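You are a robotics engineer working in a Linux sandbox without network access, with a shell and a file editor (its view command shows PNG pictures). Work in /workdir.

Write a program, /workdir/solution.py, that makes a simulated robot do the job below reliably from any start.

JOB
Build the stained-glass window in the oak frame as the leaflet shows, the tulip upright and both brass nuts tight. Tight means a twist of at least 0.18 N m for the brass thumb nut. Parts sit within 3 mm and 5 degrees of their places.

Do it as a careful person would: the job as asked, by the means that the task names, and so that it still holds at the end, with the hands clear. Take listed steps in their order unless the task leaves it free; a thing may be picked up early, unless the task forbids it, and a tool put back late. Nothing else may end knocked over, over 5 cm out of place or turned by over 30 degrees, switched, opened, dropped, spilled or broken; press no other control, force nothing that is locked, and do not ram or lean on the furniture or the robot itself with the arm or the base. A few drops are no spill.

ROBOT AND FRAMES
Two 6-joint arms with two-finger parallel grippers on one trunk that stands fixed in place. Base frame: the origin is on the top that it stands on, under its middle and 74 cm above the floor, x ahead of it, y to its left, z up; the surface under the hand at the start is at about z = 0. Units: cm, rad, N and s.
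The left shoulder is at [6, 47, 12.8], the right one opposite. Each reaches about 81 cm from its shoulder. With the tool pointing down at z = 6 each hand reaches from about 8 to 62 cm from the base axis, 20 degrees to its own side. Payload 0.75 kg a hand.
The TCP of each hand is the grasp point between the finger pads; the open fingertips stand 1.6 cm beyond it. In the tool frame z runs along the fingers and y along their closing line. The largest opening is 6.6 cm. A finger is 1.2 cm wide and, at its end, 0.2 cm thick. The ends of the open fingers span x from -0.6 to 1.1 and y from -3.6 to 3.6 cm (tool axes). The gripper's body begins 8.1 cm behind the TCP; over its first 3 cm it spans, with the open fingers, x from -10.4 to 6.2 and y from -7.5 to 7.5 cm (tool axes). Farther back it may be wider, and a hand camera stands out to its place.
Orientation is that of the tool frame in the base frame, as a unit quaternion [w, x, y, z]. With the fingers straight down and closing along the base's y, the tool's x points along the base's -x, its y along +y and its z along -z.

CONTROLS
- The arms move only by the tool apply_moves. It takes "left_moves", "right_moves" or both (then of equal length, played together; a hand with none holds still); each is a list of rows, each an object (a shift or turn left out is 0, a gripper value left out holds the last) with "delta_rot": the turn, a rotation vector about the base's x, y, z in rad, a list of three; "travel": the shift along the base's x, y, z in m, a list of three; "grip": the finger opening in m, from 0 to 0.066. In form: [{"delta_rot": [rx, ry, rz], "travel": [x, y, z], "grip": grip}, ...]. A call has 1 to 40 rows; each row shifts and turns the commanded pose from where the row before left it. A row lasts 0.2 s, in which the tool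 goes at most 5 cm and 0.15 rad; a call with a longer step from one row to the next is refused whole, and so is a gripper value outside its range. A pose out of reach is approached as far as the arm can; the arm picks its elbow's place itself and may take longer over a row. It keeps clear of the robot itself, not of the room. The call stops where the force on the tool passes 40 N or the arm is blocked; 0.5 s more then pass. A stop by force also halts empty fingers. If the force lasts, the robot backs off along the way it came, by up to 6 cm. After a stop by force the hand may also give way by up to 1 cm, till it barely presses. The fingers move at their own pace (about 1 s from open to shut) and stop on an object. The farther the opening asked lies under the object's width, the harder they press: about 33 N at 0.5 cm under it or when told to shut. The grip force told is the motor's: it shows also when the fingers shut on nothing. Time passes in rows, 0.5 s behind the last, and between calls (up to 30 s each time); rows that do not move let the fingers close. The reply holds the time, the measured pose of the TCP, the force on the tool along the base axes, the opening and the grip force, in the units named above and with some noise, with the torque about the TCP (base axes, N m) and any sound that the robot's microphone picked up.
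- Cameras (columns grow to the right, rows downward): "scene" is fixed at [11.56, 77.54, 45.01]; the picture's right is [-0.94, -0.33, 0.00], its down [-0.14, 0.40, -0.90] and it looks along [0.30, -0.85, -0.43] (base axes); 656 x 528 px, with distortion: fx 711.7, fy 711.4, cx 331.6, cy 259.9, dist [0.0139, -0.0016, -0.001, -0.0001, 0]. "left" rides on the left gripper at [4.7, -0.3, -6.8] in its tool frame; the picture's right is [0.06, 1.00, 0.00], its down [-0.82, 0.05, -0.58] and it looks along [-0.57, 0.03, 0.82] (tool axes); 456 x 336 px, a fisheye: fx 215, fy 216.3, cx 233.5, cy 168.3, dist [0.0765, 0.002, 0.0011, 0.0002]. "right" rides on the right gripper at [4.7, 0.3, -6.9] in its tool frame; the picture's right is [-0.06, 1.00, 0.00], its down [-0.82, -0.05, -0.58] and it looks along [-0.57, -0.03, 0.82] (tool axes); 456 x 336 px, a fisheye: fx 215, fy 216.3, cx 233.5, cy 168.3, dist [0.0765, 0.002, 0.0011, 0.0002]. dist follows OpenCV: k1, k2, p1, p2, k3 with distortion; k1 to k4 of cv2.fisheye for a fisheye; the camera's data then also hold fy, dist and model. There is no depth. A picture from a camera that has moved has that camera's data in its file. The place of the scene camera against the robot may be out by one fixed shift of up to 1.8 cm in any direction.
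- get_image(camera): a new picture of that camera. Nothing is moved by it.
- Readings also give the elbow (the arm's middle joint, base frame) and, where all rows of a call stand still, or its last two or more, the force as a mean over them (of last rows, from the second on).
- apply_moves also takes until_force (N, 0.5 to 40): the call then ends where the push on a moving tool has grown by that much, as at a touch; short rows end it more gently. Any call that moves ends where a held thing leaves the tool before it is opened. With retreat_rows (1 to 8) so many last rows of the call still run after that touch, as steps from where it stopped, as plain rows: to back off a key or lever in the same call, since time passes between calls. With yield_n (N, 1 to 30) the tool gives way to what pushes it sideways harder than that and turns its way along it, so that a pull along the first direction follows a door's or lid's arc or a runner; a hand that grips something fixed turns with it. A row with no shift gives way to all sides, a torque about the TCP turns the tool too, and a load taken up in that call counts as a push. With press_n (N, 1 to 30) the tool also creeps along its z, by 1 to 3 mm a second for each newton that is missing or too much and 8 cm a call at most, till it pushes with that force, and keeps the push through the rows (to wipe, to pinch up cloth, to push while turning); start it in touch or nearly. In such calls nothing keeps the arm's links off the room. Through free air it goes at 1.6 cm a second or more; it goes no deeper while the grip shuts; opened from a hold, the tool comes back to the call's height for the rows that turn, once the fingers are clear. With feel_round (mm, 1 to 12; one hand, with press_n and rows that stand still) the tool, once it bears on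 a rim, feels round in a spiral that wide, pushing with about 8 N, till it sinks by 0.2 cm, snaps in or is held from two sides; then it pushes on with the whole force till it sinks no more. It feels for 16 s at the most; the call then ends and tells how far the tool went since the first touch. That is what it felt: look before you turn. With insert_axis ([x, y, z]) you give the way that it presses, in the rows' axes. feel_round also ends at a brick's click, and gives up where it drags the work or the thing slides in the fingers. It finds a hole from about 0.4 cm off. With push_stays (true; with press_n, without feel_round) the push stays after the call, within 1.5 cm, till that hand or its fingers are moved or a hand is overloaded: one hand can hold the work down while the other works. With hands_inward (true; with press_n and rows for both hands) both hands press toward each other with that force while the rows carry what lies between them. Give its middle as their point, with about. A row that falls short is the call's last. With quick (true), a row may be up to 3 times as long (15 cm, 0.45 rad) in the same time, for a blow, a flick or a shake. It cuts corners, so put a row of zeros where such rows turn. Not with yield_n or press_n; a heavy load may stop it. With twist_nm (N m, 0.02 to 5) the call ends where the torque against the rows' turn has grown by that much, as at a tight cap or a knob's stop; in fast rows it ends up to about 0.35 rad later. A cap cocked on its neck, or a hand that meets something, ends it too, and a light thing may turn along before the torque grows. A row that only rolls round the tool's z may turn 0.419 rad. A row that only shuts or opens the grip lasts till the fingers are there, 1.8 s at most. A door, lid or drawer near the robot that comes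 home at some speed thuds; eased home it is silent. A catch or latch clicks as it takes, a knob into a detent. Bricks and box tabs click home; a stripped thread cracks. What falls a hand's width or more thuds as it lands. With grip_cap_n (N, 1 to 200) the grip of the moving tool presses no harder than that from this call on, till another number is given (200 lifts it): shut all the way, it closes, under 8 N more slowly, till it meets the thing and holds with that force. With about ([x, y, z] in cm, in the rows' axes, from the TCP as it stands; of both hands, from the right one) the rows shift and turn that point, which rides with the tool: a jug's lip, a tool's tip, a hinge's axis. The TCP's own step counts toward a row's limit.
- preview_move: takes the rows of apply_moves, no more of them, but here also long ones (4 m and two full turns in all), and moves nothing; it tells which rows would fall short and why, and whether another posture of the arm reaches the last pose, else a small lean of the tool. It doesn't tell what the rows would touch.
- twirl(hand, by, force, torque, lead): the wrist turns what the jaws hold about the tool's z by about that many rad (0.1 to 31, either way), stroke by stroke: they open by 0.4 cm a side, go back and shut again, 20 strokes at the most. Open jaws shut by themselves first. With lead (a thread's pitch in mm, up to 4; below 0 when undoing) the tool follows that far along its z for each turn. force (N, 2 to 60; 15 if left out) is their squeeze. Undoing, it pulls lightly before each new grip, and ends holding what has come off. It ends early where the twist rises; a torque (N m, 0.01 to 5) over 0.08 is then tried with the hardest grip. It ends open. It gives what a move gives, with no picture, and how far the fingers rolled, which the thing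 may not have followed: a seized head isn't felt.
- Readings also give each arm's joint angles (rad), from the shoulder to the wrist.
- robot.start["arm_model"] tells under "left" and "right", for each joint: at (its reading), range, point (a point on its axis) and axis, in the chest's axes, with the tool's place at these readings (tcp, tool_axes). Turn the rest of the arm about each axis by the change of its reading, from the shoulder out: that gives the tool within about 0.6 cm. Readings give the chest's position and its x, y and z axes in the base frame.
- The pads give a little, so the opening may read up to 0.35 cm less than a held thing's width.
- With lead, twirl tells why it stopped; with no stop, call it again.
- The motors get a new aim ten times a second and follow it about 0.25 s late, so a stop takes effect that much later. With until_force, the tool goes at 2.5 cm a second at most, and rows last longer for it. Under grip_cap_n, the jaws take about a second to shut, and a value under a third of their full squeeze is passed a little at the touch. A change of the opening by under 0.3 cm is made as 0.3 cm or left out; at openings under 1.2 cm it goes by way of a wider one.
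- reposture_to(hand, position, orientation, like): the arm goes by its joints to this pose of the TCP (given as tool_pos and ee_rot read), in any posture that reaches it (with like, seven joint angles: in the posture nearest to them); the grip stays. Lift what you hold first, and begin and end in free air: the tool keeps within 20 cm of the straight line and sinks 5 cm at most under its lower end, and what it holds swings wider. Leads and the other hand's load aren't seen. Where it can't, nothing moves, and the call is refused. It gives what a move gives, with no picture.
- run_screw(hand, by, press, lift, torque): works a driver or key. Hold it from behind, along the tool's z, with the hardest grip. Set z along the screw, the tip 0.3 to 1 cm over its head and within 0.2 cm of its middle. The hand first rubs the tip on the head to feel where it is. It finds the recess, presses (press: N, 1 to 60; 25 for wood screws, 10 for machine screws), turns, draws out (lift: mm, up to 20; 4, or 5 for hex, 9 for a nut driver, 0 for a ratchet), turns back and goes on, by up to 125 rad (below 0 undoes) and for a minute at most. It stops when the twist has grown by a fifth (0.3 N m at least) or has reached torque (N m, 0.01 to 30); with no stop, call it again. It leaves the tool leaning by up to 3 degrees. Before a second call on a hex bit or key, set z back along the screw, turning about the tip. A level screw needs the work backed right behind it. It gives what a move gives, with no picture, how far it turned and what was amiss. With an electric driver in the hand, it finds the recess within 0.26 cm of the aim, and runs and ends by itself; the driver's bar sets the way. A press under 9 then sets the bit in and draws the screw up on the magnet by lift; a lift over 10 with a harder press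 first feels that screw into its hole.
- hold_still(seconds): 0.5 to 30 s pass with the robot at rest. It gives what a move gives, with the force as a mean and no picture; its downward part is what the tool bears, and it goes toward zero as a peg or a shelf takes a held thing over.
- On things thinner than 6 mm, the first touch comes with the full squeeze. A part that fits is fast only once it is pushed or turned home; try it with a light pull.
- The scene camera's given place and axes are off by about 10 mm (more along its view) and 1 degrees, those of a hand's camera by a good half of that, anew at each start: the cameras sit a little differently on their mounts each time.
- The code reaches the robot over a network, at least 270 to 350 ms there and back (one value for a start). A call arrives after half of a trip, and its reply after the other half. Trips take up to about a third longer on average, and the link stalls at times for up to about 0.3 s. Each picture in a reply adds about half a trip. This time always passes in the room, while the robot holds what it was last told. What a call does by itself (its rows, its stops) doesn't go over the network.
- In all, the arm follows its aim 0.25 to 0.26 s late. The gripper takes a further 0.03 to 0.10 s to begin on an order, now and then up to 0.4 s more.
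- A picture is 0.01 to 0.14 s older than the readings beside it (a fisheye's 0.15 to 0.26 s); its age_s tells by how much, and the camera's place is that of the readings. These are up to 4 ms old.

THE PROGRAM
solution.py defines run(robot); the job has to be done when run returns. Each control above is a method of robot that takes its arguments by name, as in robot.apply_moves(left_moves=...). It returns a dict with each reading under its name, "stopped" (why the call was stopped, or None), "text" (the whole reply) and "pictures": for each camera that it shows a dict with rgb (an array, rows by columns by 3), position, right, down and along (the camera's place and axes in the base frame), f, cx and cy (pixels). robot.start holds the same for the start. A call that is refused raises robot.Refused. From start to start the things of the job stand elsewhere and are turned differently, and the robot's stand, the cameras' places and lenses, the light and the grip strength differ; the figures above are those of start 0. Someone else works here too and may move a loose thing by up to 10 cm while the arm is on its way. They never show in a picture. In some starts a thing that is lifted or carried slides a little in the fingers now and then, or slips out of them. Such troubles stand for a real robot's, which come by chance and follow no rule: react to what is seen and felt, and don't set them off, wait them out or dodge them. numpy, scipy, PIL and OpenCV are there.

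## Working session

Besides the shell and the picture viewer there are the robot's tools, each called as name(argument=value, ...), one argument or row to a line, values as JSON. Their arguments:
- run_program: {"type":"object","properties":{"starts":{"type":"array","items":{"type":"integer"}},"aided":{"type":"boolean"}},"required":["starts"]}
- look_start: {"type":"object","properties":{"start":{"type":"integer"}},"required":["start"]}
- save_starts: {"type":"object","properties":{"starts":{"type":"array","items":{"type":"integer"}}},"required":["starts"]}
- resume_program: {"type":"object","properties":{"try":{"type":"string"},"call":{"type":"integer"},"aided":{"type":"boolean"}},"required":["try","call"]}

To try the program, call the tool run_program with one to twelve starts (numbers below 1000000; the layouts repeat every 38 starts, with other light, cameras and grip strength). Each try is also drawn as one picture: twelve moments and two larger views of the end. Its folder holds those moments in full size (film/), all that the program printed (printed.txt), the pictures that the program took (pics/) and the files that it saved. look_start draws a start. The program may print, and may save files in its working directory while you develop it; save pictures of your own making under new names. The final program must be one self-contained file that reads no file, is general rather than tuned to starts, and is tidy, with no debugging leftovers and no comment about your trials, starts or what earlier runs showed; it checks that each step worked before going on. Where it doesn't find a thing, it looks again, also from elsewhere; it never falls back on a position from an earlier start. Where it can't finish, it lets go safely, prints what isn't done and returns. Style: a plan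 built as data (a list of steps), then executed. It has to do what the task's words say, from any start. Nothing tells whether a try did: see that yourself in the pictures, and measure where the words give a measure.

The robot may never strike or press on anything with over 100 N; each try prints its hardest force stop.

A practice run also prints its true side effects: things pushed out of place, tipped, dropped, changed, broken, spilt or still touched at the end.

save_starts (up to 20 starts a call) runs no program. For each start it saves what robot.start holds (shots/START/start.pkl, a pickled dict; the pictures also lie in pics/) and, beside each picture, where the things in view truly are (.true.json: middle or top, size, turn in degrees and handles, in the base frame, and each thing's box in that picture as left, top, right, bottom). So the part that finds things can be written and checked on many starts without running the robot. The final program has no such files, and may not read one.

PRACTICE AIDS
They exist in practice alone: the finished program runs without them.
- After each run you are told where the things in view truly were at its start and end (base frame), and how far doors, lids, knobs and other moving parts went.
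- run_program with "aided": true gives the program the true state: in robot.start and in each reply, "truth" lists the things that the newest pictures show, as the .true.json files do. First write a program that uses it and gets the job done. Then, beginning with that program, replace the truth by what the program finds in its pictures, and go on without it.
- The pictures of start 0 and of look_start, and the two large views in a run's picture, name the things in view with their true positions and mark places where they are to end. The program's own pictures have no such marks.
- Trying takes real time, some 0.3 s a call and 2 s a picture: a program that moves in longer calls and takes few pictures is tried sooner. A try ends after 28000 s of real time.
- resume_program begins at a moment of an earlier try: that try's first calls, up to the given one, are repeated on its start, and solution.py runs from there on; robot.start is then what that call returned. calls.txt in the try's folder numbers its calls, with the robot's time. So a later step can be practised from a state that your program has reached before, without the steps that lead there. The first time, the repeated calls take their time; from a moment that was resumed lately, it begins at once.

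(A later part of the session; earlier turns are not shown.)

```bash
cd /workdir && cat src/57_survey.py src/60_plan.py src/70_work.py src/90_run.py
```

```text
# ---------------------------------------------------------------- finding everything

SURVEY_SPOTS = {'left': ((30, 22), (45, 12), (32, -3), (18, 5), (30, 32)),
                'right': ((30, -8), (48, -15), (45, -42), (25, -45), (12, -22), (28, -25))}
PANE_COLOURS = {'blue pane': (0.07, 0.05), 'amber pane': (0.36, -0.46),
                'leaf pane': (0.13, -0.22), 'tulip pane': (0.41, -0.11)}


class Survey:
    """Looks over the whole table and enters the things in the world."""

    def __init__(self, world, driver, eyes):
        self.world, self.driver, self.eyes = world, driver, eyes
        self.frame, self.rack, self.board, self.leaflet = (world.add(kind) for kind in (FRAME, RACK, BOARD, LEAFLET))
        self.panes = [world.add(PANE, self.rack, shift(x, y, BOARD_TOP), spread(0.08, 0.03, 0.01, 0.4, 0.05, 0.3))
                      for x, y in RACK_PLACES]
        for x, y in HOLDER_PLACES:
            world.add(LONG, self.board, shift(x, y, BOARD_TOP), spread(0.04, 0.04, 0.01, 0.5, 0.5, 1.5))
        self.loose = [[world.add(kind) for _ in range(count)] for kind, count in ((RAIL, 1), (NUT, 2), (SHORT, 3))]

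    def sweep(self, arm, scatter=0.0):
        """Views from above of an arm's side of the table."""
        self.driver.park(arm.other)
        views = []
        for spot in SURVEY_SPOTS[arm.side]:
            point = np.r_[spot + RANDOM.normal(0, scatter, 2), 0.0]
            if self.eyes.go_to_see(arm, [point], (32, 44), (62, 89), lambda back: 25 * norm(back[:, :2]), scene=[]) is not None:
                views.append(self.eyes.snap(arm))
        return views

    def inspect(self, thing):
        """Looks closely at a loose thing, tries every way in which it may lie, and tells whether it is there."""
        middle, views, seen_from = thing.middle(), [], []
        for arm in sorted(self.world.arms, key=lambda arm: norm(middle - SHOULDERS[arm.side])):
            self.driver.park(arm.other)
            self.driver.grip(arm, WIDEST)
            for _ in range(2 - len(views)):
                back = self.eyes.go_to_see(arm, carry(thing.world(), thing.kind.shape.corners[::5]), (16, 30), (35, 85),
                                           lambda backs: sum(30 * np.maximum(backs @ old - 0.6, 0) for old in seen_from),
                                           scene=self.world.shapes([thing]))
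                if back is not None:
                    seen_from.append(back)
                    views.append(self.eyes.snap(arm))
            if len(views) == 2:
                break
        return bool(views) and self.eyes.find([thing], views, lambda spots: norm(spots[..., :2] - middle[:2]) < 2.5, True)

    def run(self, start):
        views = [self.eyes.snap(arm, start['pictures'][arm.side]) for arm in self.world.arms]
        for attempt in range(3):
            for arm in self.world.arms:
                own = self.sweep(arm, 4.0 * attempt)
                for view in own[:3]:
                    self.eyes.measure_fingers(view)
                views += own
            if self.enter(views):
                return
            views = views[-6:]
        raise Trouble('the frame, the rack or the strip board was not found')

    def enter(self, views):
        for stand in (self.frame, self.rack, self.board):
            if not stand.found and self.eyes.find([stand], views):
                for view in self.eyes.best_views(views, stand, 9)[3:]:
                    self.eyes.measure(view, stand)
        if not (self.frame.found and self.rack.found and self.board.found and self.name_panes(views)):
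            return False
        self.find_leaflet(views)
        self.find_walls(views)
        for things in self.loose:
            self.eyes.find(things, views)
        return True

    def name_panes(self, views):
        names = [step.part for step in PLAN if step.part in PANE_COLOURS]
        faces = [self.eyes.face_colours(pane, views) for pane in self.panes]
        if min(len(colours) for colours, _ in faces) < 60:
            return False
        misses = [[norm(colours.mean(0) - PANE_COLOURS[name]) ** 2 for name in names] for colours, _ in faces]
        for pane, index, face in zip(self.panes, linear_sum_assignment(misses)[1], faces):
            pane.name = names[index]
            set_upright(self.world, pane, *face)
        return True

    def find_leaflet(self, views):
        """The leaflet stands on the side of the paper's patch that faces the robot."""
        ground = Ground(list(map(self.eyes.aim, views)), self.world.shapes(), 0.0, PAPER, 0.5)
        _, labels, sizes, _ = cv2.connectedComponentsWithStats(np.uint8(ground.suits > 0.6))
        if len(sizes) < 2 or sizes[1:, -1].max() < 300:
            return
        paper = ground.points[labels == 1 + sizes[1:, -1].argmax()]
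        feet = []
        for heading in np.arange(-135, -45, 1.0) * DEG:
            local = carry(turn(Z, -heading), paper)
            feet.append((local[local[:, 1] < local[:, 1].min() + 1.5], heading))
        foot, heading = max(feet, key=lambda entry: len(entry[0]))
        place = turn(Z, heading) @ shift((foot[:, 0].min() + foot[:, 0].max()) / 2, foot[:, 1].min() + 9.6)
        self.world.reset(self.leaflet, None, place, spread(0.5, 0.5, 0.01, 0.03, 0.03, 1.0))

    def find_walls(self, views):
        """The walls stand just beyond where the table is seen to end."""
        ground = Ground(list(map(self.eyes.aim, views)), self.world.shapes(), 0.0, TABLE, 0.5)
        table, (x, y, _) = ground.suits > 0.6, ground.points.transpose(2, 0, 1)
        rows, columns = table.sum(1) > 30, (table & (y < 0)).sum(0) > 30
        self.world.room = room_shapes(y[rows].min() - 3.5, x[:, columns].max() - 0.5, self.rack.middle()[1] + 20)


def set_upright(world, pane, colours, heights):
    """Turns a pane's own axes over if its tulip or its leaves show that it stands on its head."""
    marks = {'tulip pane': colours[:, 0], 'leaf pane': colours[:, 1]}.get(pane.name)
    if marks is not None and np.corrcoef(marks, heights)[0, 1] < -0.1:
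        world.relabel(pane, half_turns(PANE_HEIGHT / 2)[1])


# ---------------------------------------------------------------- choosing grips

# A part comes straight down to its seat. `entry` is how high above it the part first meets its
# guides, and `drop` from how high it may slide home where the hand cannot follow it.
Seat = namedtuple('Seat', 'place entry drop')
Choice = namedtuple('Choice', 'cost arm grip')
HOVER, STAND_OFF, HAND_OVER_COST = 2.0, 5.0, 6.0
LIFTS = {'long strip': 4.0, 'pane': 3.0}


def opening_for(grip, room=2.0):
    return round(min(grip.width + room, WIDEST), 1)


def raised(places, heights):
    """Each of the poses at each of the heights above it."""
    return np.array([shift(z=height) for height in heights]) @ places[:, None]


def path_costs(arm, tools, obstacles, opening, margin):
    """For rows of poses: what each pose costs for being near an obstacle or a joint's limit."""
    joints = arm.joints_for(tools)
    room = joint_room(arm.side, joints)
    gaps, usable = np.full(room.shape, -1.0), (room > 0.02).all(1) & (np.ptp(joints, axis=1) < 1.5).all(1)
    if usable.any():
        gaps[usable] = clearance(arm, joints[usable].reshape(-1, 6), obstacles, opening, cap=1.5).reshape(-1, tools.shape[1])
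    return np.where(gaps > margin, 3.0 * (1 - np.minimum(room / 0.2, 1)) ** 2 + 1.5 * (1.5 - gaps) ** 2, np.inf)


class Planner:
    """Chooses hands and grips. It leaves the idle arm out of account, as that makes room when asked."""

    def __init__(self, world):
        self.world = world

    def surroundings(self, thing):
        return self.world.room + self.world.shapes([thing])

    def picks(self, thing, arm):
        """For each of the kind's grips the best way to take the thing with it from where it rests."""
        kind, obstacles, result = thing.kind, self.surroundings(thing), []
        for width in dict.fromkeys(grip.width for grip in kind.grips):
            group = [grip for grip in kind.grips if grip.width == width]
            holds = np.array([twin @ grip.tool for grip in group for twin in kind.twins])
            tools = thing.world() @ holds
            way = np.stack([tools @ shift(z=-STAND_OFF), tools @ shift(z=-STAND_OFF / 2), tools,
                            shift(z=LIFTS.get(kind.name, 2.0)) @ tools], 1)
            costs = path_costs(arm, way, obstacles, opening_for(group[0]), 0.03).mean(1) + 1.5 * (1 + tools[:, 2, 2])
            for grip, own, options in zip(group, costs.reshape(len(group), -1), holds.reshape(len(group), -1, 4, 4)):
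                result.append((grip, Choice(own.min() + grip.cost, arm, grip._replace(tool=options[own.argmin()]))))
        order = {id(grip): choice for grip, choice in result}
        return [order[id(grip)] for grip in kind.grips]

    def placings(self, thing, seat, arm, grips):
        """For each grip: the cost of seating the thing, its pose there, and how high above that it is let go."""
        kind, obstacles = thing.kind, self.surroundings(thing)
        places = seat.place @ np.array(kind.twins)
        heights = np.r_[np.arange(0, min(seat.drop, seat.entry) + 0.1, 0.5), seat.entry, seat.entry + HOVER]
        result = [(np.inf, None, None)] * len(grips)
        for width in dict.fromkeys(grip.width for grip in grips):
            group = [number for number, grip in enumerate(grips) if grip.width == width and grip.places]
            if not group:
                continue
            tools = np.array([place @ grips[number].tool for number in group for place in places])
            costs = path_costs(arm, raised(tools, heights), obstacles, width + 0.4, 0.15)
            worst = np.maximum.accumulate(costs[:, ::-1], 1)[:, :1:-1] + heights[:-2]
            total = (worst.min(1) + 2.0 * (1 + tools[:, 2, 2]) * (kind is not LONG)).reshape(len(group), -1)
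            for row, number in enumerate(group):
                twin = total[row].argmin()
                result[number] = total[row, twin], places[twin], heights[worst[row * len(places) + twin].argmin()]
        return result

    def second_grips(self, thing, held, grip):
        """The ways in which another hand can take a grip beside the one that holds."""
        tools = np.array(thing.kind.twins) @ grip.tool
        tools = tools[norm(carry(tools, -12 * Z[None])[:, 0] - carry(held.tool, -12 * Z)) > 15]
        giver, hand = [(hand_shape(opening_for(held, 1.0)), held.tool)], hand_shape(opening_for(grip))
        for back in (0, 2, 4):
            if len(tools):
                tools = tools[shape_clearance(hand, tools @ shift(z=-back), giver, 1.0) > 0.5]
        return [grip._replace(tool=tool) for tool in tools]

    def meeting(self, thing, giver, held, grip, count=2500):
        """The giver's readings at which the other hand can take the thing with that grip; or None."""
        taker, obstacles = giver.other, self.surroundings(thing)
        spots = RANDOM.uniform((14, -22, 16), (40, 22, 42), (count, 3))
        places = poses(Rotation.random(count, RANDOM).as_matrix(), spots) @ shift(*-thing.kind.shape.middle)
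        givers = giver.joints_for(places @ held.tool)
        takers = taker.joints_for(np.stack([places @ grip.tool, places @ grip.tool @ shift(z=-STAND_OFF)], 1))
        room = np.minimum(joint_room(giver.side, givers), joint_room(taker.side, takers).min(1))
        for index in np.argsort(-np.minimum(room, 0.35) + 0.002 * way_between(givers, giver.joints))[:40]:
            load = thing.kind.shape, invert(held.tool)
            if (room[index] > 0.08 and clearance(giver, givers[index, None], obstacles, load=load)[0] > 2.9
                    and clearance(taker, takers[index], obstacles + giver.shapes(givers[index])[:2]).min() > 2.9):
                return givers[index]
        return None

    def takeover(self, thing, giver, held, costs, limit=np.inf):
        """The best grip for the other hand, given what each would cost it later, and where the hands meet."""
        options = ((costs[number], grip) for number in np.argsort(costs) if costs[number] < limit
                   for grip in self.second_grips(thing, held, thing.kind.grips[number]))
        for cost, grip in itertools.islice(options, 6):
            joints = self.meeting(thing, giver, held, grip)
            if joints is not None:
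                return Choice(cost, giver.other, grip), joints
        return None, None

    def seating_costs(self, thing, seat, arm):
        grips = thing.kind.grips
        return np.array([cost + grip.cost for grip, (cost, _, _) in zip(grips, self.placings(thing, seat, arm, grips))])

    def first_grip(self, thing, seat):
        """The hand and grip to take a thing with: one that also seats it, or else one to hand it over from."""
        picks = {arm: self.picks(thing, arm) for arm in self.world.arms}
        seating = {arm: self.seating_costs(thing, seat, arm) for arm in self.world.arms}
        best = min((choice._replace(cost=choice.cost + later) for arm in picks
                    for choice, later in zip(picks[arm], seating[arm])), key=lambda choice: choice.cost)
        for arm in picks:
            least = seating[arm.other].min() + HAND_OVER_COST
            for choice in sorted(picks[arm], key=lambda choice: choice.cost):
                if not choice.cost + least < best.cost:
                    break
                limit = best.cost - choice.cost - HAND_OVER_COST
                second, _ = self.takeover(thing, arm, choice.grip, seating[arm.other], limit)
                if second:
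                    best = choice._replace(cost=choice.cost + second.cost + HAND_OVER_COST)
        if not np.isfinite(best.cost):
            raise Trouble(f'no hand can bring the {thing.name} to its place')
        return best


# ---------------------------------------------------------------- the work

PECKS = 24


class Hands:
    """Takes things, passes them from hand to hand and lets them go."""

    def __init__(self, world, driver, eyes, planner):
        self.world, self.driver, self.eyes, self.planner = world, driver, eyes, planner

    def look(self, arm, *things):
        view = self.eyes.snap(arm)
        return [self.eyes.measure(view, thing).quality for thing in things]

    def in_hand(self, thing, *sigmas):
        """A covariance for a held thing from deviations in the tool's axes."""
        to_thing = adjoint(invert(thing.place) @ shift(*PAD))
        return to_thing @ spread(*sigmas) @ to_thing.T

    def close_on(self, thing, arm, grip):
        """Brings the open fingers from the stand-off round a thing and shuts them."""
        base = [thing.parent] if thing.parent and thing.parent.kind else []
        for back in (STAND_OFF, 2.6):
            self.driver.glide(arm, thing.world() @ grip.tool @ shift(z=-back))
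            view = self.eyes.snap(arm)
            self.eyes.measure_fingers(view)
            if [self.eyes.measure(view, seen).quality for seen in base + [thing]][-1] < 0.4:
                raise Trouble(f'the {thing.name} is not seen where it was')
        for _ in range(3):
            target = thing.world() @ grip.tool
            self.driver.glide(arm, target, 0.8)
            if norm(target[:3, 3] - arm.world()[:3, 3]) < 0.18:
                break
        self.driver.grip(arm, 0.0)
        if not max(grip.width - 0.45, 0.12) < arm.opening < grip.width + 0.3:
            raise Trouble(f'the fingers missed the {thing.name}')
        off = twist_of(invert(grip.tool) @ invert(thing.world()) @ arm.world()) * (1, 0, 1, 0, 1, 0)
        arm.load, arm.grip = thing, grip
        self.world.reset(thing, arm, invert(grip.tool @ twisted(off)), np.zeros((6, 6)))
        self.world.loosen(thing, self.in_hand(thing, 0.12, 0.03, 0.12, 1.0, 2.0, 1.0))
        for stand in base:
            self.world.loosen(stand, spread(0.3, 0.3, 0, 0, 0, 1.5))

    def take(self, thing, arm, grip):
        self.driver.park(arm.other)
        self.driver.grip(arm, opening_for(grip))
        self.driver.travel(arm, arm.joints_for(thing.world() @ grip.tool @ shift(z=-STAND_OFF)))
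        self.close_on(thing, arm, grip)
        self.driver.glide(arm, shift(z=LIFTS.get(thing.kind.name, 2.0)) @ arm.world())
        self.check_hold(arm)

    def check_hold(self, arm):
        """Looks where the held thing now sits in the fingers, and gives that view."""
        thing = arm.load
        if arm.opening < max(arm.grip.width - 0.5, 0.12):
            raise Trouble(f'the {thing.name} has slipped out')
        view = self.eyes.snap(arm)
        for scale in (1, 6):
            self.world.loosen(thing, self.in_hand(thing, *scale * np.array([0.04, 0, 0.04]), 0.2, 0.6 * scale, 0.2))
            if self.eyes.measure(view, thing).quality > 0.45:
                break
        return view

    def held_grip(self, arm):
        return arm.grip._replace(tool=invert(arm.load.place))

    def let_go(self, arm, parent, room=0.8):
        self.driver.grip(arm, opening_for(arm.grip, room))
        self.world.attach(arm.load, parent)
        arm.load = None

    def back_off(self, arm, distance):
        """Draws the hand away, the clearest way between straight back and straight up."""
        tool, obstacles = arm.world(), self.world.obstacles(arm)
        ways = [unit(share * Z - (1 - share) * tool[:3, 2]) for share in (0, 0.25, 0.5, 0.75, 1)]
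        marks = []
        for way in ways:
            joints = straight(arm, tool, shift(*way * distance) @ tool)[1:]
            gaps = clearance(arm, joints, obstacles, cap=1.0)
            marks.append(gaps.min() + gaps.mean() + 20 * min(joint_room(arm.side, joints).min(), 0))
        self.driver.glide(arm, shift(*ways[np.argmax(marks)] * distance) @ tool, 1.5)

    def hand_over(self, thing, grip, meeting):
        giver = thing.parent
        taker = giver.other
        self.driver.park(taker)
        self.driver.travel(giver, meeting)
        self.check_hold(giver)
        self.driver.grip(taker, opening_for(grip))
        self.driver.travel(taker, taker.joints_for(thing.world() @ grip.tool @ shift(z=-STAND_OFF)))
        self.close_on(thing, taker, grip)
        giver.load = None
        self.driver.grip(giver, opening_for(giver.grip, 1.5))
        self.driver.glide(giver, giver.world() @ shift(z=-STAND_OFF))
        self.check_hold(taker)


class Builder:
    """Carries out the steps of the plan."""

    def __init__(self, robot):
        self.robot, self.world = robot, World(robot.start)
        self.driver = Driver(robot, self.world)
        self.eyes = Eyes(robot, self.world, self.driver)
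        self.planner = Planner(self.world)
        self.hands = Hands(self.world, self.driver, self.eyes, self.planner)
        self.survey = Survey(self.world, self.driver, self.eyes)
        self.frame = self.survey.frame

    def seat(self, step):
        height, place = step.place[2, 3], self.frame.world() @ step.place
        if step.action == 'stand':
            return Seat(place, BASE_TOP - height, 0)
        if step.part == SHORT.name:
            return Seat(place, POST_TOP + 0.6 - height, 7)
        if step.action == 'slide':
            return Seat(place, POST_TOP - height, 11 if height == BASE_TOP else 4)
        return Seat(place, STUD_TOP - height, 0)

    def fetch(self, step):
        """Brings a part for the step into a hand that can seat it."""
        seat = self.seat(step)
        parts = [thing for thing in self.world.things if thing.name == step.part and not thing.built and thing.known()]
        choices = []
        for part in parts:
            with contextlib.suppress(Trouble):
                choices.append((self.planner.first_grip(part, seat), part))
        if not choices:
            raise Trouble(f'no {step.part} is within reach')
        choice, part = min(choices, key=lambda entry: entry[0].cost)
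        self.hands.take(part, choice.arm, choice.grip)
        arm, held = choice.arm, self.hands.held_grip(choice.arm)
        own = self.planner.placings(part, seat, arm, [held])[0][0]
        second, meeting = self.planner.takeover(part, arm, held, self.planner.seating_costs(part, seat, arm.other),
                                                own - HAND_OVER_COST)
        if second:
            self.hands.hand_over(part, second.grip, meeting)
        return part

    def built(self):
        return [thing for thing in self.world.things if thing.built]

    def watch(self, part):
        """Looks at the held part and the frame with both cameras."""
        arm = part.parent
        views = [self.hands.check_hold(arm)] + ([self.eyes.snap(arm.other)] if self.watching else [])
        for view in views:
            for thing in [self.frame] + [thing for thing in self.built() if thing.kind in (LONG, RAIL)]:
                self.eyes.measure(view, thing)
            if view.arm is not arm:
                self.eyes.measure(view, part)

    def goal(self, step, part, height, aside=(0, 0)):
        """The tool's pose that holds the part so high over its place."""
        place = self.frame.world() @ shift(*aside, height) @ step.place
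        return place @ invert(part.place)

    def bring_over(self, step, part):
        """Takes the part over its place and the other camera to where it sees it enter."""
        arm, seat = part.parent, self.seat(step)
        cost, place, release = self.planner.placings(part, seat, arm, [self.hands.held_grip(arm)])[0]
        if not np.isfinite(cost):
            raise Trouble(f'the {part.name} cannot be seated as it is held')
        self.world.relabel(part, invert(invert(seat.place) @ place))
        self.driver.park(arm.other)
        self.driver.travel(arm, arm.joints_for(self.goal(step, part, seat.entry + HOVER)))
        ends = part.kind.shape.bounds[:, 0] * (0.9 if part.kind is not NUT else 0)
        points = carry(seat.place, np.array([(x, 0, seat.entry + 0.3) for x in ends]))
        own = unit(arm.camera.world()[:3, 3] - points.mean(0))
        keep_off = [shape for height in (seat.entry, (seat.entry + release) / 2, release)
                    for shape in arm.shapes(arm.joints_for(self.goal(step, part, height)))]
        across = seat.place[:3, 1] * (step.action != 'stand')
        self.driver.grip(arm.other, WIDEST)
        self.watching = self.eyes.go_to_see(
            arm.other, points, (14, 38), (10, 65), lambda back: 8 * (back @ own) ** 2 - 8 * (back @ across) ** 2, keep_off,
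            self.world.shapes([part])) is not None
        return seat, release

    def miss(self, step, part):
        """Where the part's two lower ends are against their places, in the frame's axes."""
        ends = np.array([(x, 0, 0) for x in part.kind.shape.bounds[:, 0]])
        return carry(invert(self.frame.world() @ step.place) @ part.world(), ends) - ends

    def height(self, step, part):
        return self.miss(step, part)[:, 2].mean()

    def guides(self, step, height):
        """How far the grooves on a column's two sides lie off their places, where the part is so high."""
        offsets = np.zeros((2, 2))
        for strip in self.built() if step.action == 'slide' else ():
            side = strip.place[0, 3] - step.place[0, 3]
            if strip.kind is LONG and abs(side) < COLUMN:
                point = carry(strip.place, Z * (step.place[2, 3] + height - SOCKET_FLOOR))
                offsets[int(side > 0)] = point[:2] - (np.sign(point[0]) * SOCKET_U, 0)
        return offsets

    def plunge(self, step, part, levels, aim):
        """Lowers the part from level to level, and tells whether it followed."""
        arm = part.parent
        for level in levels:
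            target = self.goal(step, part, level, aim)
            self.driver.follow(arm, paced(arm.side, straight(arm, arm.world(), target), 0.5, 0.03), touching=True)
            if self.height(step, part) > level + 0.24:
                return False
        return True

    def enter(self, step, part, mouth, levels):
        """Pecks with the part at the opening so high over its seat, in ever wider rings, until it goes in."""
        arm = part.parent
        for attempt in range(PECKS):
            if attempt % 4 == 0:
                self.driver.settle(arm, self.goal(step, part, mouth + 0.6), -Z)
                self.watch(part)
            aim = self.guides(step, mouth).mean(0)
            aim += 0.035 * np.sqrt(max(attempt - 1, 0)) * np.array([np.cos(2.4 * attempt), np.sin(2.4 * attempt)])
            for _ in range(4):
                self.driver.settle(arm, self.goal(step, part, mouth + 0.35, aim), -Z)
                if np.abs(self.miss(step, part)[:, :2] - aim).max() < 0.07:
                    break
            if self.plunge(step, part, levels, aim):
                return aim
            self.driver.glide(arm, self.goal(step, part, mouth + 0.8, aim), 0.8)
        raise Trouble(f'the {part.name} does not go in')

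    def lower(self, step, part, height, aim):
        """Lowers the part in its guides, a little at a time."""
        arm, top = part.parent, self.height(step, part)
        for level in np.linspace(top, height, int(abs(top - height) / 2.0) + 2)[1:]:
            self.driver.glide(arm, self.goal(step, part, level, aim), 0.8)
            if self.height(step, part) > level + 0.45:
                raise Trouble(f'the {part.name} jams')

    def insert(self, step, part, seat, release):
        deep = 0.3 * (part.kind is SHORT)
        aim = self.enter(step, part, seat.entry, seat.entry - deep - np.array([0.65, 1.2]))
        self.lower(step, part, max(release, 0.35), aim)


# ---------------------------------------------------------------- the plan

# A step names what is done with which part, and the part's place in the frame.
Step = namedtuple('Step', 'action part place')
COLUMN, STRIP_LEVEL = 2 * SOCKET_U, BASE_TOP + PANE_HEIGHT + HEART / 2
PLAN = [
    Step('stand', 'long strip', shift(-SOCKET_U, 0, SOCKET_FLOOR)),
    Step('stand', 'long strip', shift(SOCKET_U, 0, SOCKET_FLOOR)),
    Step('slide', 'blue pane', shift(-COLUMN, 0, BASE_TOP)),
    Step('slide', 'leaf pane', shift(0, 0, BASE_TOP)),
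    Step('slide', 'blue pane', shift(COLUMN, 0, BASE_TOP)),
    Step('slide', 'short strip', shift(-COLUMN, 0, STRIP_LEVEL)),
    Step('slide', 'short strip', shift(0, 0, STRIP_LEVEL)),
    Step('slide', 'short strip', shift(COLUMN, 0, STRIP_LEVEL)),
    Step('slide', 'amber pane', shift(-COLUMN, 0, STRIP_LEVEL + HEART / 2)),
    Step('slide', 'tulip pane', shift(0, 0, STRIP_LEVEL + HEART / 2)),
    Step('slide', 'amber pane', shift(COLUMN, 0, STRIP_LEVEL + HEART / 2)),
    Step('cap', 'top rail', shift(0, 0, POST_TOP)),
    Step('screw', 'brass nut', shift(-STUD_U, 0, POST_TOP + RAIL_HEIGHT)),
    Step('screw', 'brass nut', shift(STUD_U, 0, POST_TOP + RAIL_HEIGHT)),
]
```

```bash
cd /workdir && cat dev/build.py dev/ck.py dev/h_3.py dev/h_5.py dev/rec.py dev/lay3.py dev/lay2.py dev/top.py dev/tr.py dev/fk.py dev/fake.py dev/ov.py dev/core.py dev/replay.py dev/d3.py
```

```text
"""build.py [dev hook files...] -> solution.py"""
import glob,sys
s=''.join(open(f).read() for f in sorted(glob.glob('/workdir/src/*.py')))
for f in sys.argv[1:]: s+='\n\n'+open('/workdir/dev/'+f).read()
open('/workdir/solution.py','w').write(s);compile(s,'solution.py','exec');print(s.count('\n'),'lines')
import os
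def log(*a):
    with open('log.txt','a') as f: print(*[np.round(x,2) if isinstance(x,(np.ndarray,float,np.floating)) else x for x in a],file=f)
np.set_printoptions(precision=2,suppress=True,linewidth=200)
def dump(B,tag):
    """checkpoint for resume_program"""
    W=B.world;P=W.parts();ix={id(p):i for i,p in enumerate(P)}
    enc=lambda v:('#',ix[id(v)]) if isinstance(v,Body) else ('g',tuple(v)) if isinstance(v,Grip) else ('v',v)
    d=dict(cov=W.covariance,parts=[{k:enc(v) for k,v in vars(p).items() if k!='kind'} for p in P],room=(W.room[1][0].bounds[1,1],W.room[2][0].bounds[0,0],W.room[3][0].bounds[0,1]),start=getattr(B,'start0',None) or B.robot.start,tag=tag)
    pickle.dump(d,open(f'ck_{B.robot.n+getattr(B,"n0",0)}.pkl','wb'));log('CK',B.robot.n+getattr(B,'n0',0),tag,'t=%.0f cpu=%.0f'%(B.robot.last['time'],time.process_time()))
def load(robot,path):
    d=pickle.load(open(path,'rb'));st=robot.start;robot.start=d['start'];B=Builder(robot);robot.start=st;B.start0=d['start'];B.n0=int(path.split('ck_')[1][:-4])
    W=B.world;P=W.parts();W.covariance=d['cov'];W.room=room_shapes(*d['room'])
    for p,vs in zip(P,d['parts']): vars(p).update({k:P[v] if t=='#' else Grip(*v) if t=='g' else v for k,(t,v) in vs.items()})
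    return B,d['tag']
class Spy:
    """logs fits and saves overlays"""
    def __init__(s,B):
        s.B=B;E=B.eyes;m=E.measure;s.n=0;s.view=None;s.txt='';s.on=False;sn=E.snap
        def measure(view,thing,*a,**k):
            r=m(view,thing,*a,**k)
            if view is s.view: s.txt+=' %s%.2f'%(thing.name[:2],r.quality)
            return r
        def snap(arm,*a):
            s.flush();s.view=sn(arm,*a);s.txt='';s.call=B.robot.n+getattr(B,'n0',0);s.state=None;return s.view
        E.measure=measure;E.snap=snap;pl=B.driver.play
        def play(*a,**k):
            s.flush();r=pl(*a,**k)
            if not r: log('  STOP',B.robot.n+getattr(B,'n0',0),B.robot.last['stopped'],B.robot.last['text'][:300].replace('\n',' '))
            t=B.robot.last['text']
            if 'hear' in t or 'sound' in t or 'thud' in t or 'click' in t or 'crack' in t: log('  SOUND',[l for l in t.split('\n') if any(w in l for w in('hear','sound','thud','click','crack'))])
            return r
        B.driver.play=play
    def flush(s):
        v=s.view;s.view=None
        if v is None or not s.on: return
        s.B.eyes.aim(v);items=s.B.world.shapes();pts=[]
        for k,(sh,p) in enumerate(items):
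            if norm(carry(p,sh.middle)-v.pose[:3,3])<45: pts.append(Outline(v,sh,p,[i for i in items if i[1] is not p],gap=3).projected(p)[0])
        os.makedirs('ov',exist_ok=True);pickle.dump((cv2.imencode('.png',v.rgb)[1],pts,f'{s.call}{v.arm.side[0]}'+s.txt),open(f'ov/{s.call}.pkl','wb'));log('  pic',s.call,v.arm.side[0],s.txt)
def truth_of(B,name,near):
    r=B.robot.r.get_image(camera='scene');B.robot.n+=1;c=[t for t in r.get('truth',[]) if name in t['name']]
    return c and (lambda t:(t['centre'],t['yaw'],t['tilt'],t['foot_top_z']))(min(c,key=lambda t:norm(np.array(t['centre'])-near)))
def extra(r):
    return ' | '.join(l for l in r['text'].split('\n') if not l.startswith(('time','left_','right_','chest')) and 'allow a turn' not in l)
def force(B,arm): return np.array(B.robot.last.get(arm.side+'_mean force',B.robot.last[arm.side+'_ft_force']))
def resume(robot):
    B,tag=load(robot,'/workdir/runs/'+open('/workdir/dev/resume.txt').read().strip());S=Spy(B);S.on=True;return B,S,tag
def run(robot):
    robot=Recorder(robot)
    if robot.start.get('time',9)==0: B=Builder(robot);S=Spy(B);B.survey.run(robot.start);dump(B,0);S.on=True;k0=0
    else: B,S,k0=resume(robot)
    D=B.driver;f=D.follow;cur={}
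    def follow(arm,j,touching=False,**k):
        r=f(arm,j,touching,**k)
        if cur: m=B.miss(*cur['sp']);log('   ','touch' if touching else 'move ',robot.n,m[:,0].mean(),m[:,1],'z',m[:,2],'F',force(B,arm))
        return r
    D.follow=follow
    try:
      for k,step in list(enumerate(PLAN))[k0:12]:
        if step.part in(SHORT.name,RAIL.name) and k in(5,11):
            for t in B.world.things:
                if t.name==step.part and t.found: p=t.middle();log('inspect',B.survey.inspect(t),p,t.middle(),t.world()[2,:3],truth_of(B,step.part.split()[0],t.middle()))
        part=B.fetch(step);arm=part.parent;log('held',step.part,arm.side,arm.opening,twist_of(arm.grip.tool@part.place));dump(B,(k,'held'))
        seat,release=B.bring_over(step,part);log('over',release,B.watching,'entry',seat.entry,'lean',np.arccos(-arm.world()[2,2])/DEG);dump(B,(k,'over'))
        cur['sp']=step,part;B.insert(step,part,seat,release);cur.clear()
        B.hands.let_go(arm,B.frame);B.hands.back_off(arm,5);part.built=True
        B.world.loosen(B.frame,spread(.05,.05,0,0,0,.2))
        B.world.reset(part,B.frame,step.place,spread(.04,.04,.05,1,1,1.5) if k<2 else spread(.08,.08,.3,.5 if part.kind is PANE else 6,1,1))
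        for a in (arm,arm.other): B.hands.look(a,B.frame,*B.built())
        log('placed',twist_of(invert(step.place)@part.place)*[1,1,1,57.3,57.3,57.3],truth_of(B,step.part.split()[0],part.middle()));dump(B,(k+1))
    except Trouble as e: log('TROUBLE',e);print(e)
    S.flush()
def run(robot):
    robot=Recorder(robot);B,S,(k,_)=resume(robot);D=B.driver;step=PLAN[k];arm=[a for a in B.world.arms if a.load][0];part=arm.load;seat=B.seat(step);B.watching=True
    def st(tag): m=B.miss(step,part);log(tag,robot.n,m[:,0].mean(),m[:,1].mean(),'z',m[:,2].mean(),'F',force(B,arm),'M',np.array(robot.last[arm.side+'_wrist_torque']),arm.opening,extra(robot.last))
    def tr():
        r=robot.r.get_image(camera='scene');robot.n+=1;log('  truth',[(t['centre'],t['yaw'],t['tilt'],t['foot_top_z']) for t in r['truth'] if ('nut' in t['name'] and t['centre'][2]>9) or 'oak' in t['name']])
    B.plunge(step,part,[.6],(0,0));st('on');tr()
    def tools(angles,h): return np.array([B.frame.world()@step.place@shift(z=h)@turn(Z,a)@invert(part.place) for a in angles])
    A=np.arange(-180,181,10)*DEG;ok=joint_room(arm.side,arm.joints_for(tools(A,.7)))>.05;log(''.join('01'[int(o)] for o in ok),arm.joints_for(tools(A,.7))[::4,5])
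    lo=hi=18
    while lo>0 and ok[lo-1] and hi-lo<9: lo-=1
    while hi<36 and ok[hi+1] and hi-lo<18: hi+=1
    a0,a1=A[hi],A[lo];log(a0,a1);h=.75;at=0
    for i in range(14):
        D.grip(arm,3.6);D.follow(arm,paced(arm.side,arm.joints_for(tools(np.linspace(at,a0,20),h)),1.5,.14));st(' back')
        D.grip(arm,0);st(' shut')
        D.follow(arm,paced(arm.side,arm.joints_for(tools(np.linspace(a0,a1,20),h-.05)),1.5,.12),touching=True,twist_nm=.3);st(' turn');tr()
        at=twist_of(invert(B.frame.world()@step.place)@part.world())[5]
        h=B.height(step,part)
    S.flush()
import pickle,time
class Recorder:
    """logs calls (pictures as png) to rec.pkl"""
    def __init__(s,robot):
        s.r=robot;s.start=robot.start;s.Refused=robot.Refused;s.f=open('rec.pkl','wb');s.n=0;s.last=robot.start;s.put('start',{},robot.start);s.pics=0
    def put(s,name,k,r):
        r=dict(r)
        if r.get('pictures'): r['pictures']={c:{**p,'rgb':cv2.imencode('.png',p['rgb'])[1]} for c,p in r['pictures'].items() if c!='scene' or name!='start'}
        pickle.dump((name,k,r),s.f);s.f.flush()
    def __getattr__(s,name):
        def call(**k):
            r=getattr(s.r,name)(**k);s.n+=1;s.put(name,k,r)
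            if name=='get_image': s.pics+=1
            elif name!='preview_move': s.last=r
            return r
        return call
from lay2 import *
for i in map(int,sys.argv[1:]):
    W,S=world_of(i);P=Planner(W);out=[]
    for k,step in enumerate(PLAN):
        seat=seat_of(step,S.frame);c=[t for t in W.things if t.name==step.part and not t.built and t.known()]
        if not c: out.append(f'{k}:unseen');continue
        res=[]
        for th in c:
            pk={a.side[0]:np.array([x.cost for x in P.picks(th,a)]) for a in W.arms};res.append((min(v.min() for v in pk.values()),th,pk))
        _,th,pk=min(res,key=lambda r:r[0]);se={a.side[0]:P.seating_costs(th,seat,a) for a in W.arms}
        f=lambda d:''.join(s for s in d if np.isfinite(d[s]).any())
        direct=any(np.isfinite(pk[s]+se[s]).any() for s in pk)
        if not direct:
            m=th.middle();tag=f'{k}{step.part[0].upper()}:'
            if not f(pk): tag+='NOPICK(%.0f,%.0f,%.1f)'%tuple(m)
            if not f(se): tag+='NOSEAT'
            if f(pk) and f(se):
                try: P.first_grip(th,seat);tag+='h'
                except Trouble: tag+='NOHAND %s>%s(%.0f,%.0f)'%(f(pk),f(se),*m[:2])
            out.append(tag)
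        W.reset(th,S.frame,step.place,np.zeros((6,6)));th.built=True
    F=S.frame.world();print(i,'F(%.0f,%.0f;%.0f)'%(*F[:2,3],np.arctan2(F[1,0],F[0,0])/DEG%180),' '.join(out),flush=True)
"""a world built from the truth of a layout, for planner tests"""
from core import *
from tr import truth
def tpose(t,dz=0): return shift(*t['centre'])@turn(Z,t['yaw']*DEG)@shift(z=dz)
SH={9:(0,-10),12:(-5,-10),14:(0,-20),21:(0,-5),28:(-5,-5),19:(0,-10),16:(0,-10),32:(0,-10)}
def world_of(i):
    st=pickle.load(open(f'/workdir/shots/{i}/start.pkl','rb'));W=World(st);T=truth(i);S=Survey(W,None,None);g=lambda n:[t for t in T if t['name']==n];C=np.zeros((6,6))
    W.reset(S.frame,None,tpose(g('oak frame')[0],-11),C)
    t=g('tulip pane')[0];W.reset(S.rack,None,tpose(t,-4.6)@shift(-4.3,8.5),C)
    for p,n in zip(S.panes,['blue','leaf','amber','tulip','amber','blue']): p.name=n+' pane'
    a,b=sorted(g('long lead strip'),key=lambda t:-t['centre'][1]);W.reset(S.board,None,tpose(a,-10)@shift(5.22,-10.26),C)
    sx,sy=SH.get(i,(0,0));W.reset(S.leaflet,None,shift(57+sx,max(S.rack.middle()[1]-3,5))@turn(Z,-np.pi/2),C)
    W.room=room_shapes(-59+sy,71+sx,S.rack.middle()[1]+20)
    for ts,n in zip(S.loose,('top rail','brass thumb nut','short lead strip')):
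        for th,t in zip(ts,g(n)):
            P=tpose(t)
            if t['tilt']>20: P=P@turn(X,t['tilt']*DEG)
            W.reset(th,None,P@shift(z={'top rail':-.45,'brass thumb nut':-1.5}.get(n,0)),C)
    return W,S
def seat_of(step,frame): return Builder.seat(namedtuple('B','frame')(frame),step)
if __name__=='__main__':
  for i in map(int,sys.argv[1:]):
    W,S=world_of(i);P=Planner(W);out=[];t0=time.process_time()
    for step in PLAN:
        seat=seat_of(step,S.frame);c=[t for t in W.things if t.name==step.part and not t.built and t.known()]
        if not c: out.append('-');continue
        th=c[0]
        try:
            ch=P.first_grip(th,seat);cost,pl,h=P.placings(th,seat,ch.arm,[ch.grip])[0];s=ch.arm.side[0];g=ch.grip
            sec=P.seating_costs(th,seat,ch.arm.other)
            if cost>sec.min()+HAND_OVER_COST:
                c2,j=P.takeover(th,ch.arm,ch.grip,sec)
                if c2: s+='>';g=c2.grip;cost,pl,h=P.placings(th,seat,c2.arm,[g])[0]
            out.append('%s%s %.0f/%.0f/%d'%(step.part[0].upper(),s,ch.cost,h,np.arccos(-(pl@g.tool)[2,2].clip(-1,1))/DEG))
        except Trouble: out.append(step.part[0].upper()+' NONE')
        W.reset(th,S.frame,step.place,np.zeros((6,6)));th.built=True
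    print(i,'%.0fs'%(time.process_time()-t0),' | '.join(out),flush=True)
from lay2 import *
def top(W,txt,s=4.2):
    im=np.full((int(80*s),int(104*s),3),235,np.uint8);px=lambda p:np.int32(np.c_[(44-p[:,1])*s,(72-p[:,0])*s]*8)
    items=W.room[-3:]+W.shapes();col={OAK:(40,110,180),PLY:(130,190,220),LEAD:(60,60,60),BRASS:(0,190,230),BLACK:(20,20,20),PAPER:(255,255,255),GLASS:(200,120,60)}
    S=[(carry(p,so.corners),so.material) for sh,p in items for so in sh.solids]
    for c,m in sorted(S,key=lambda e:e[0][:,2].max()):
        h=cv2.convexHull(px(c));cv2.fillConvexPoly(im,h,col[m],cv2.LINE_AA,3);cv2.polylines(im,[h],True,tuple(int(.6*v) for v in col[m]),1,cv2.LINE_AA,3)
    cv2.putText(im,txt,(5,18),0,.6,(0,0,200),2);cv2.rectangle(im,(0,0),im.shape[1::-1],(0,0,0));return im
if __name__=='__main__': sheet([top(world_of(int(i))[0],i) for i in sys.argv[1:]],4)
import json,glob,pickle,numpy as np
def truth(i):
    out=[]
    for c in ['scene','left','right']:
        for t in json.load(open(f'/workdir/shots/{i}/pics/000_{c}.true.json'))['things']:
            if not any(o['name']==t['name'] and np.allclose(o['centre'],t['centre'],atol=.2) for o in out): out.append(t)
    return out
if __name__=='__main__':
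  for i in range(38):
    T=truth(i)
    d=pickle.load(open(f'/workdir/shots/{i}/start.pkl','rb'))
    s=f'{i}: cam {np.round(d["pictures"]["scene"]["position"]).astype(int).tolist()} '
    for n,a in [('oak frame','F'),('long lead strip','L'),('short lead strip','S'),('top rail','R'),('brass thumb nut','N'),('tulip pane','T'),('window leaflet','W'),('strip board','B')]:
        for t in T:
            if t['name']==n: s+=f" {a}({t['centre'][0]:.0f},{t['centre'][1]:.0f}"+(f",{t['centre'][2]}" if a in 'SRN' else '')+(f";{t['yaw']:.0f}" if a!='N' else '')+(f",t{t['tilt']}" if t['tilt'] else '')+')'
    print(s)
import os,pickle;os.makedirs('/workdir/tmp/fk',exist_ok=True);os.chdir('/workdir/tmp/fk')
exec(open('/workdir/solution.py').read());exec(open('/workdir/dev/fake.py').read())
import sys;sys.path.insert(0,'/workdir/dev');import lay2
def srun(s,start):
    W,S=lay2.world_of(0)
    for a,b in zip(s.world.things,W.things):
        a.name=b.name
        if b.found: s.world.reset(a,None,b.place,np.zeros((6,6)))
    s.world.room=room_shapes(-59,71,50)
Survey.run=srun;Eyes.measure=lambda s,v,t,e=0:Fit(0,0,0,.8,50);Eyes.measure_fingers=lambda s,v:0
g=Driver.grip
def grip(s,arm,o,**k): g(s,arm,o or s.w-.05,**k)
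Driver.grip=grip;truth_of=lambda *a:None;Eyes.find=lambda *a,**k:True;_co=Hands.close_on
def co(s,t,a,g): s.driver.w=g.width;_co(s,t,a,g)
Hands.close_on=co
open('log.txt','w');run(Fake(0));print(open('log.txt').read()[-1500:])
"""a kinematic stand-in for the robot, for crash tests"""
class Fake:
    class Refused(Exception): pass
    def __init__(s,n):
        s.start=pickle.load(open(f'/workdir/shots/{n}/start.pkl','rb'));s.T={h:tool_reading(h,s.start) for h in SHOULDERS};s.g={h:6.6 for h in s.T};s.t=0
        s.M={h:invert(s.T[h])@camera_pose(s.start['pictures'][h]) for h in s.T}
    def reply(s):
        r=dict(stopped=None,text='',time=s.t)
        for h,T in s.T.items(): r[h+'_tool_pos']=T[:3,3].copy();r[h+'_ee_rot']=np.roll(Rotation.from_matrix(T[:3,:3]).as_quat(),1);r[h+'_grip_width']=s.g[h];r[h+'_ft_force']=np.zeros(3);r[h+'_wrist_torque']=np.zeros(3)
        return r
    def apply_moves(s,**k):
        for h in s.T:
            for r in k.get(h+'_moves',[]):
                d=np.array(r.get('travel',[0,0,0]))*100;w=np.array(r.get('delta_rot',[0,0,0.]));assert norm(d)<=5 and norm(w)<=.15,(d,w)
                s.T[h]=pose(turn(w,1.)[:3,:3]@s.T[h][:3,:3],s.T[h][:3,3]+d);s.t+=.2
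                if 'grip' in r: s.g[h]=r['grip']*100
        s.t+=.8;return s.reply()
    def get_image(s,camera):
        C=s.T[camera]@s.M[camera];s.t+=.5
        return {'pictures':{camera:{**s.start['pictures'][camera],'position':C[:3,3],'right':C[:3,0],'down':C[:3,1],'along':C[:3,2]}}}
"""ov.py run ncol scale call[:x,y,w,h] ... -> tmp/s.png (negative scale: no overlay)"""
import sys,pickle,cv2,numpy as np,glob
run,n,s=sys.argv[1],int(sys.argv[2]),float(sys.argv[3]);ims=[];plain=s<0;s=abs(s)
cols=[(255,0,255),(255,255,0),(0,0,255),(0,255,255),(255,0,0),(0,255,0)]
for a in sys.argv[4:]:
    c,*crop=a.split(':');png,pts,txt=pickle.load(open(f'/workdir/runs/{run}/ov/{c}.pkl','rb'))
    im=cv2.resize(cv2.imdecode(png,1)[:,:,::-1],None,fx=s,fy=s,interpolation=cv2.INTER_CUBIC)
    for k,P in enumerate([] if plain else pts):
        for u in P: cv2.circle(im,tuple(np.round(((u+.5)*s-.5)*8).astype(int).tolist()),5 if s<2 else 7,cols[k%6],-1,cv2.LINE_AA,3)
    if crop:
        x,y,w,h=map(int,crop[0].split(','));x=int(np.clip(x-w/2,0,456-w));y=int(np.clip(y-h/2,0,336-h));im=im[int(y*s):int(y*s)+int(h*s),int(x*s):int(x*s)+int(w*s)].copy()
    cv2.putText(im,txt,(3,14),0,.45,(0,0,0),3);cv2.putText(im,txt,(3,14),0,.45,(255,255,255),1);ims.append(im)
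while len(ims)%n: ims.append(ims[0]*0)
cv2.imwrite('/workdir/tmp/s.png',np.vstack([np.hstack(ims[i:i+n]) for i in range(0,len(ims),n)]))
"""loads the src modules into one namespace, plus drawing helpers"""
import glob,pickle,time,sys,os
os.environ.setdefault('OPENBLAS_NUM_THREADS','1')
for _f in sorted(glob.glob('/workdir/src/*.py')): exec(compile(open(_f).read(),_f,'exec'))
np.set_printoptions(precision=2,suppress=True,linewidth=200)
def rq(r,h):
    j=r[h+'_joint angles']; s=-1 if h=='left' else 1
    return np.array([s*j[0],j[1],j[3],s*j[4],j[5],s*j[6]])
def rpose(r,h):
    w,x,y,z=r[h+'_ee_rot']; return pose(Rotation.from_quat([x,y,z,w]).as_matrix(),r[h+'_tool_pos'])
def draw(view,items,others=(),s=2,txt='',crop=None):
    im=cv2.resize(np.ascontiguousarray(view.rgb[:,:,::-1]),None,fx=s,fy=s,interpolation=cv2.INTER_CUBIC)
    cols=[(255,0,255),(255,255,0),(0,0,255),(0,255,255),(255,0,0),(0,255,0)]
    for k,(sh,pl) in enumerate(items):
        rp=view.robot_parts;view.robot_parts=[p for p in rp if p[1] is not pl]
        o=Outline(view,sh,pl,[i for i in list(items)+list(others) if i[1] is not pl],gap=6/s);view.robot_parts=rp
        for u in o.projected(pl)[0]: cv2.circle(im,tuple(np.round(((u+.5)*s-.5)*8).astype(int).tolist()),6 if s<4 else 9,cols[k%6],-1,cv2.LINE_AA,3)
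    if crop is not None:
        x,y,w,h=crop;x=int(np.clip(x-w/2,0,456-w));y=int(np.clip(y-h/2,0,336-h));im=im[y*s:(y+h)*s,x*s:(x+w)*s].copy()
    cv2.putText(im,txt,(5,18),0,.55,(0,0,0),4);cv2.putText(im,txt,(5,18),0,.55,(255,255,255),1);return im
def sheet(ims,n,f='/workdir/tmp/s.png'):
    ims=list(ims)
    while len(ims)%n: ims.append(ims[0]*0)
    cv2.imwrite(f,np.vstack([np.hstack(ims[i:i+n]) for i in range(0,len(ims),n)]))
from core import *
from tr import truth
def records(run):
    out=[]
    with open(f'/workdir/runs/{run}/rec.pkl','rb') as f:
        while True:
            try: name,k,r=pickle.load(f)
            except Exception: return out
            out.append((name,k,r))
def unpack(p): return {**p,'rgb':cv2.imdecode(p['rgb'],1)}
def tp(t): return shift(*t['centre'][:2])@turn(Z,t['yaw']*DEG)
def survey_views(run,each=None):
    R=records(run);st=dict(R[0][2]);st['pictures']={c:unpack(p) for c,p in st['pictures'].items()}
    W=World(st);D=Driver(None,W);E=Eyes(None,W,D);V=[];A={a.side:a for a in W.arms}
    def got(v):
        V.append(v)
        if each: each(E,v)
    for a in W.arms: got(E.snap(a,st['pictures'][a.side]))
    for name,k,r in R[1:]:
        if name=='get_image': got(E.snap(A[k['camera']],unpack(r['pictures'][k['camera']])))
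        else: D.take(r)
    return W,E,V
from replay import *
def setup(run,kinds=None):
    run='010_start'+run;W,E,V=survey_views(run);T={}
    for v in V[:4]+V[7:9]: E.measure_fingers(v)
    for kind,n in((FRAME,1),(RACK,1),(BOARD,1),(LEAFLET,1),(RAIL,1),(NUT,2),(SHORT,3))[:kinds]:
        ts=T[kind.name]=[W.add(kind) for i in range(n)]
        if kind is RACK: T['pane']=[W.add(PANE,ts[0],shift(x,y,BOARD_TOP),spread(.05,.03,.01,.3,.05,.3)) for x,y in RACK_PLACES]
        if kind is BOARD: T['long']=[W.add(LONG,ts[0],shift(x,y,BOARD_TOP),spread(.03,.03,.01,.2,.2,1)) for x,y in HOLDER_PLACES]
        ok=E.find(ts,V)
        if ok and kind in(FRAME,RACK,BOARD):
            for v in E.best_views(V,ts[0],9)[3:]: E.measure(v,ts[0])
    return W,E,V,T
if __name__=='__main__':
    ims=[]
    for run,ids in (('66',(7,8,11)),('39',(7,10,11)),('47',(0,2,3)),('58',(0,2,3))):
        W,E,V,T=setup(run)
        ims+=[draw(E.aim(V[i]),W.shapes(),s=1,txt=run+' %d'%i) for i in ids]
    sheet(ims,3)
```

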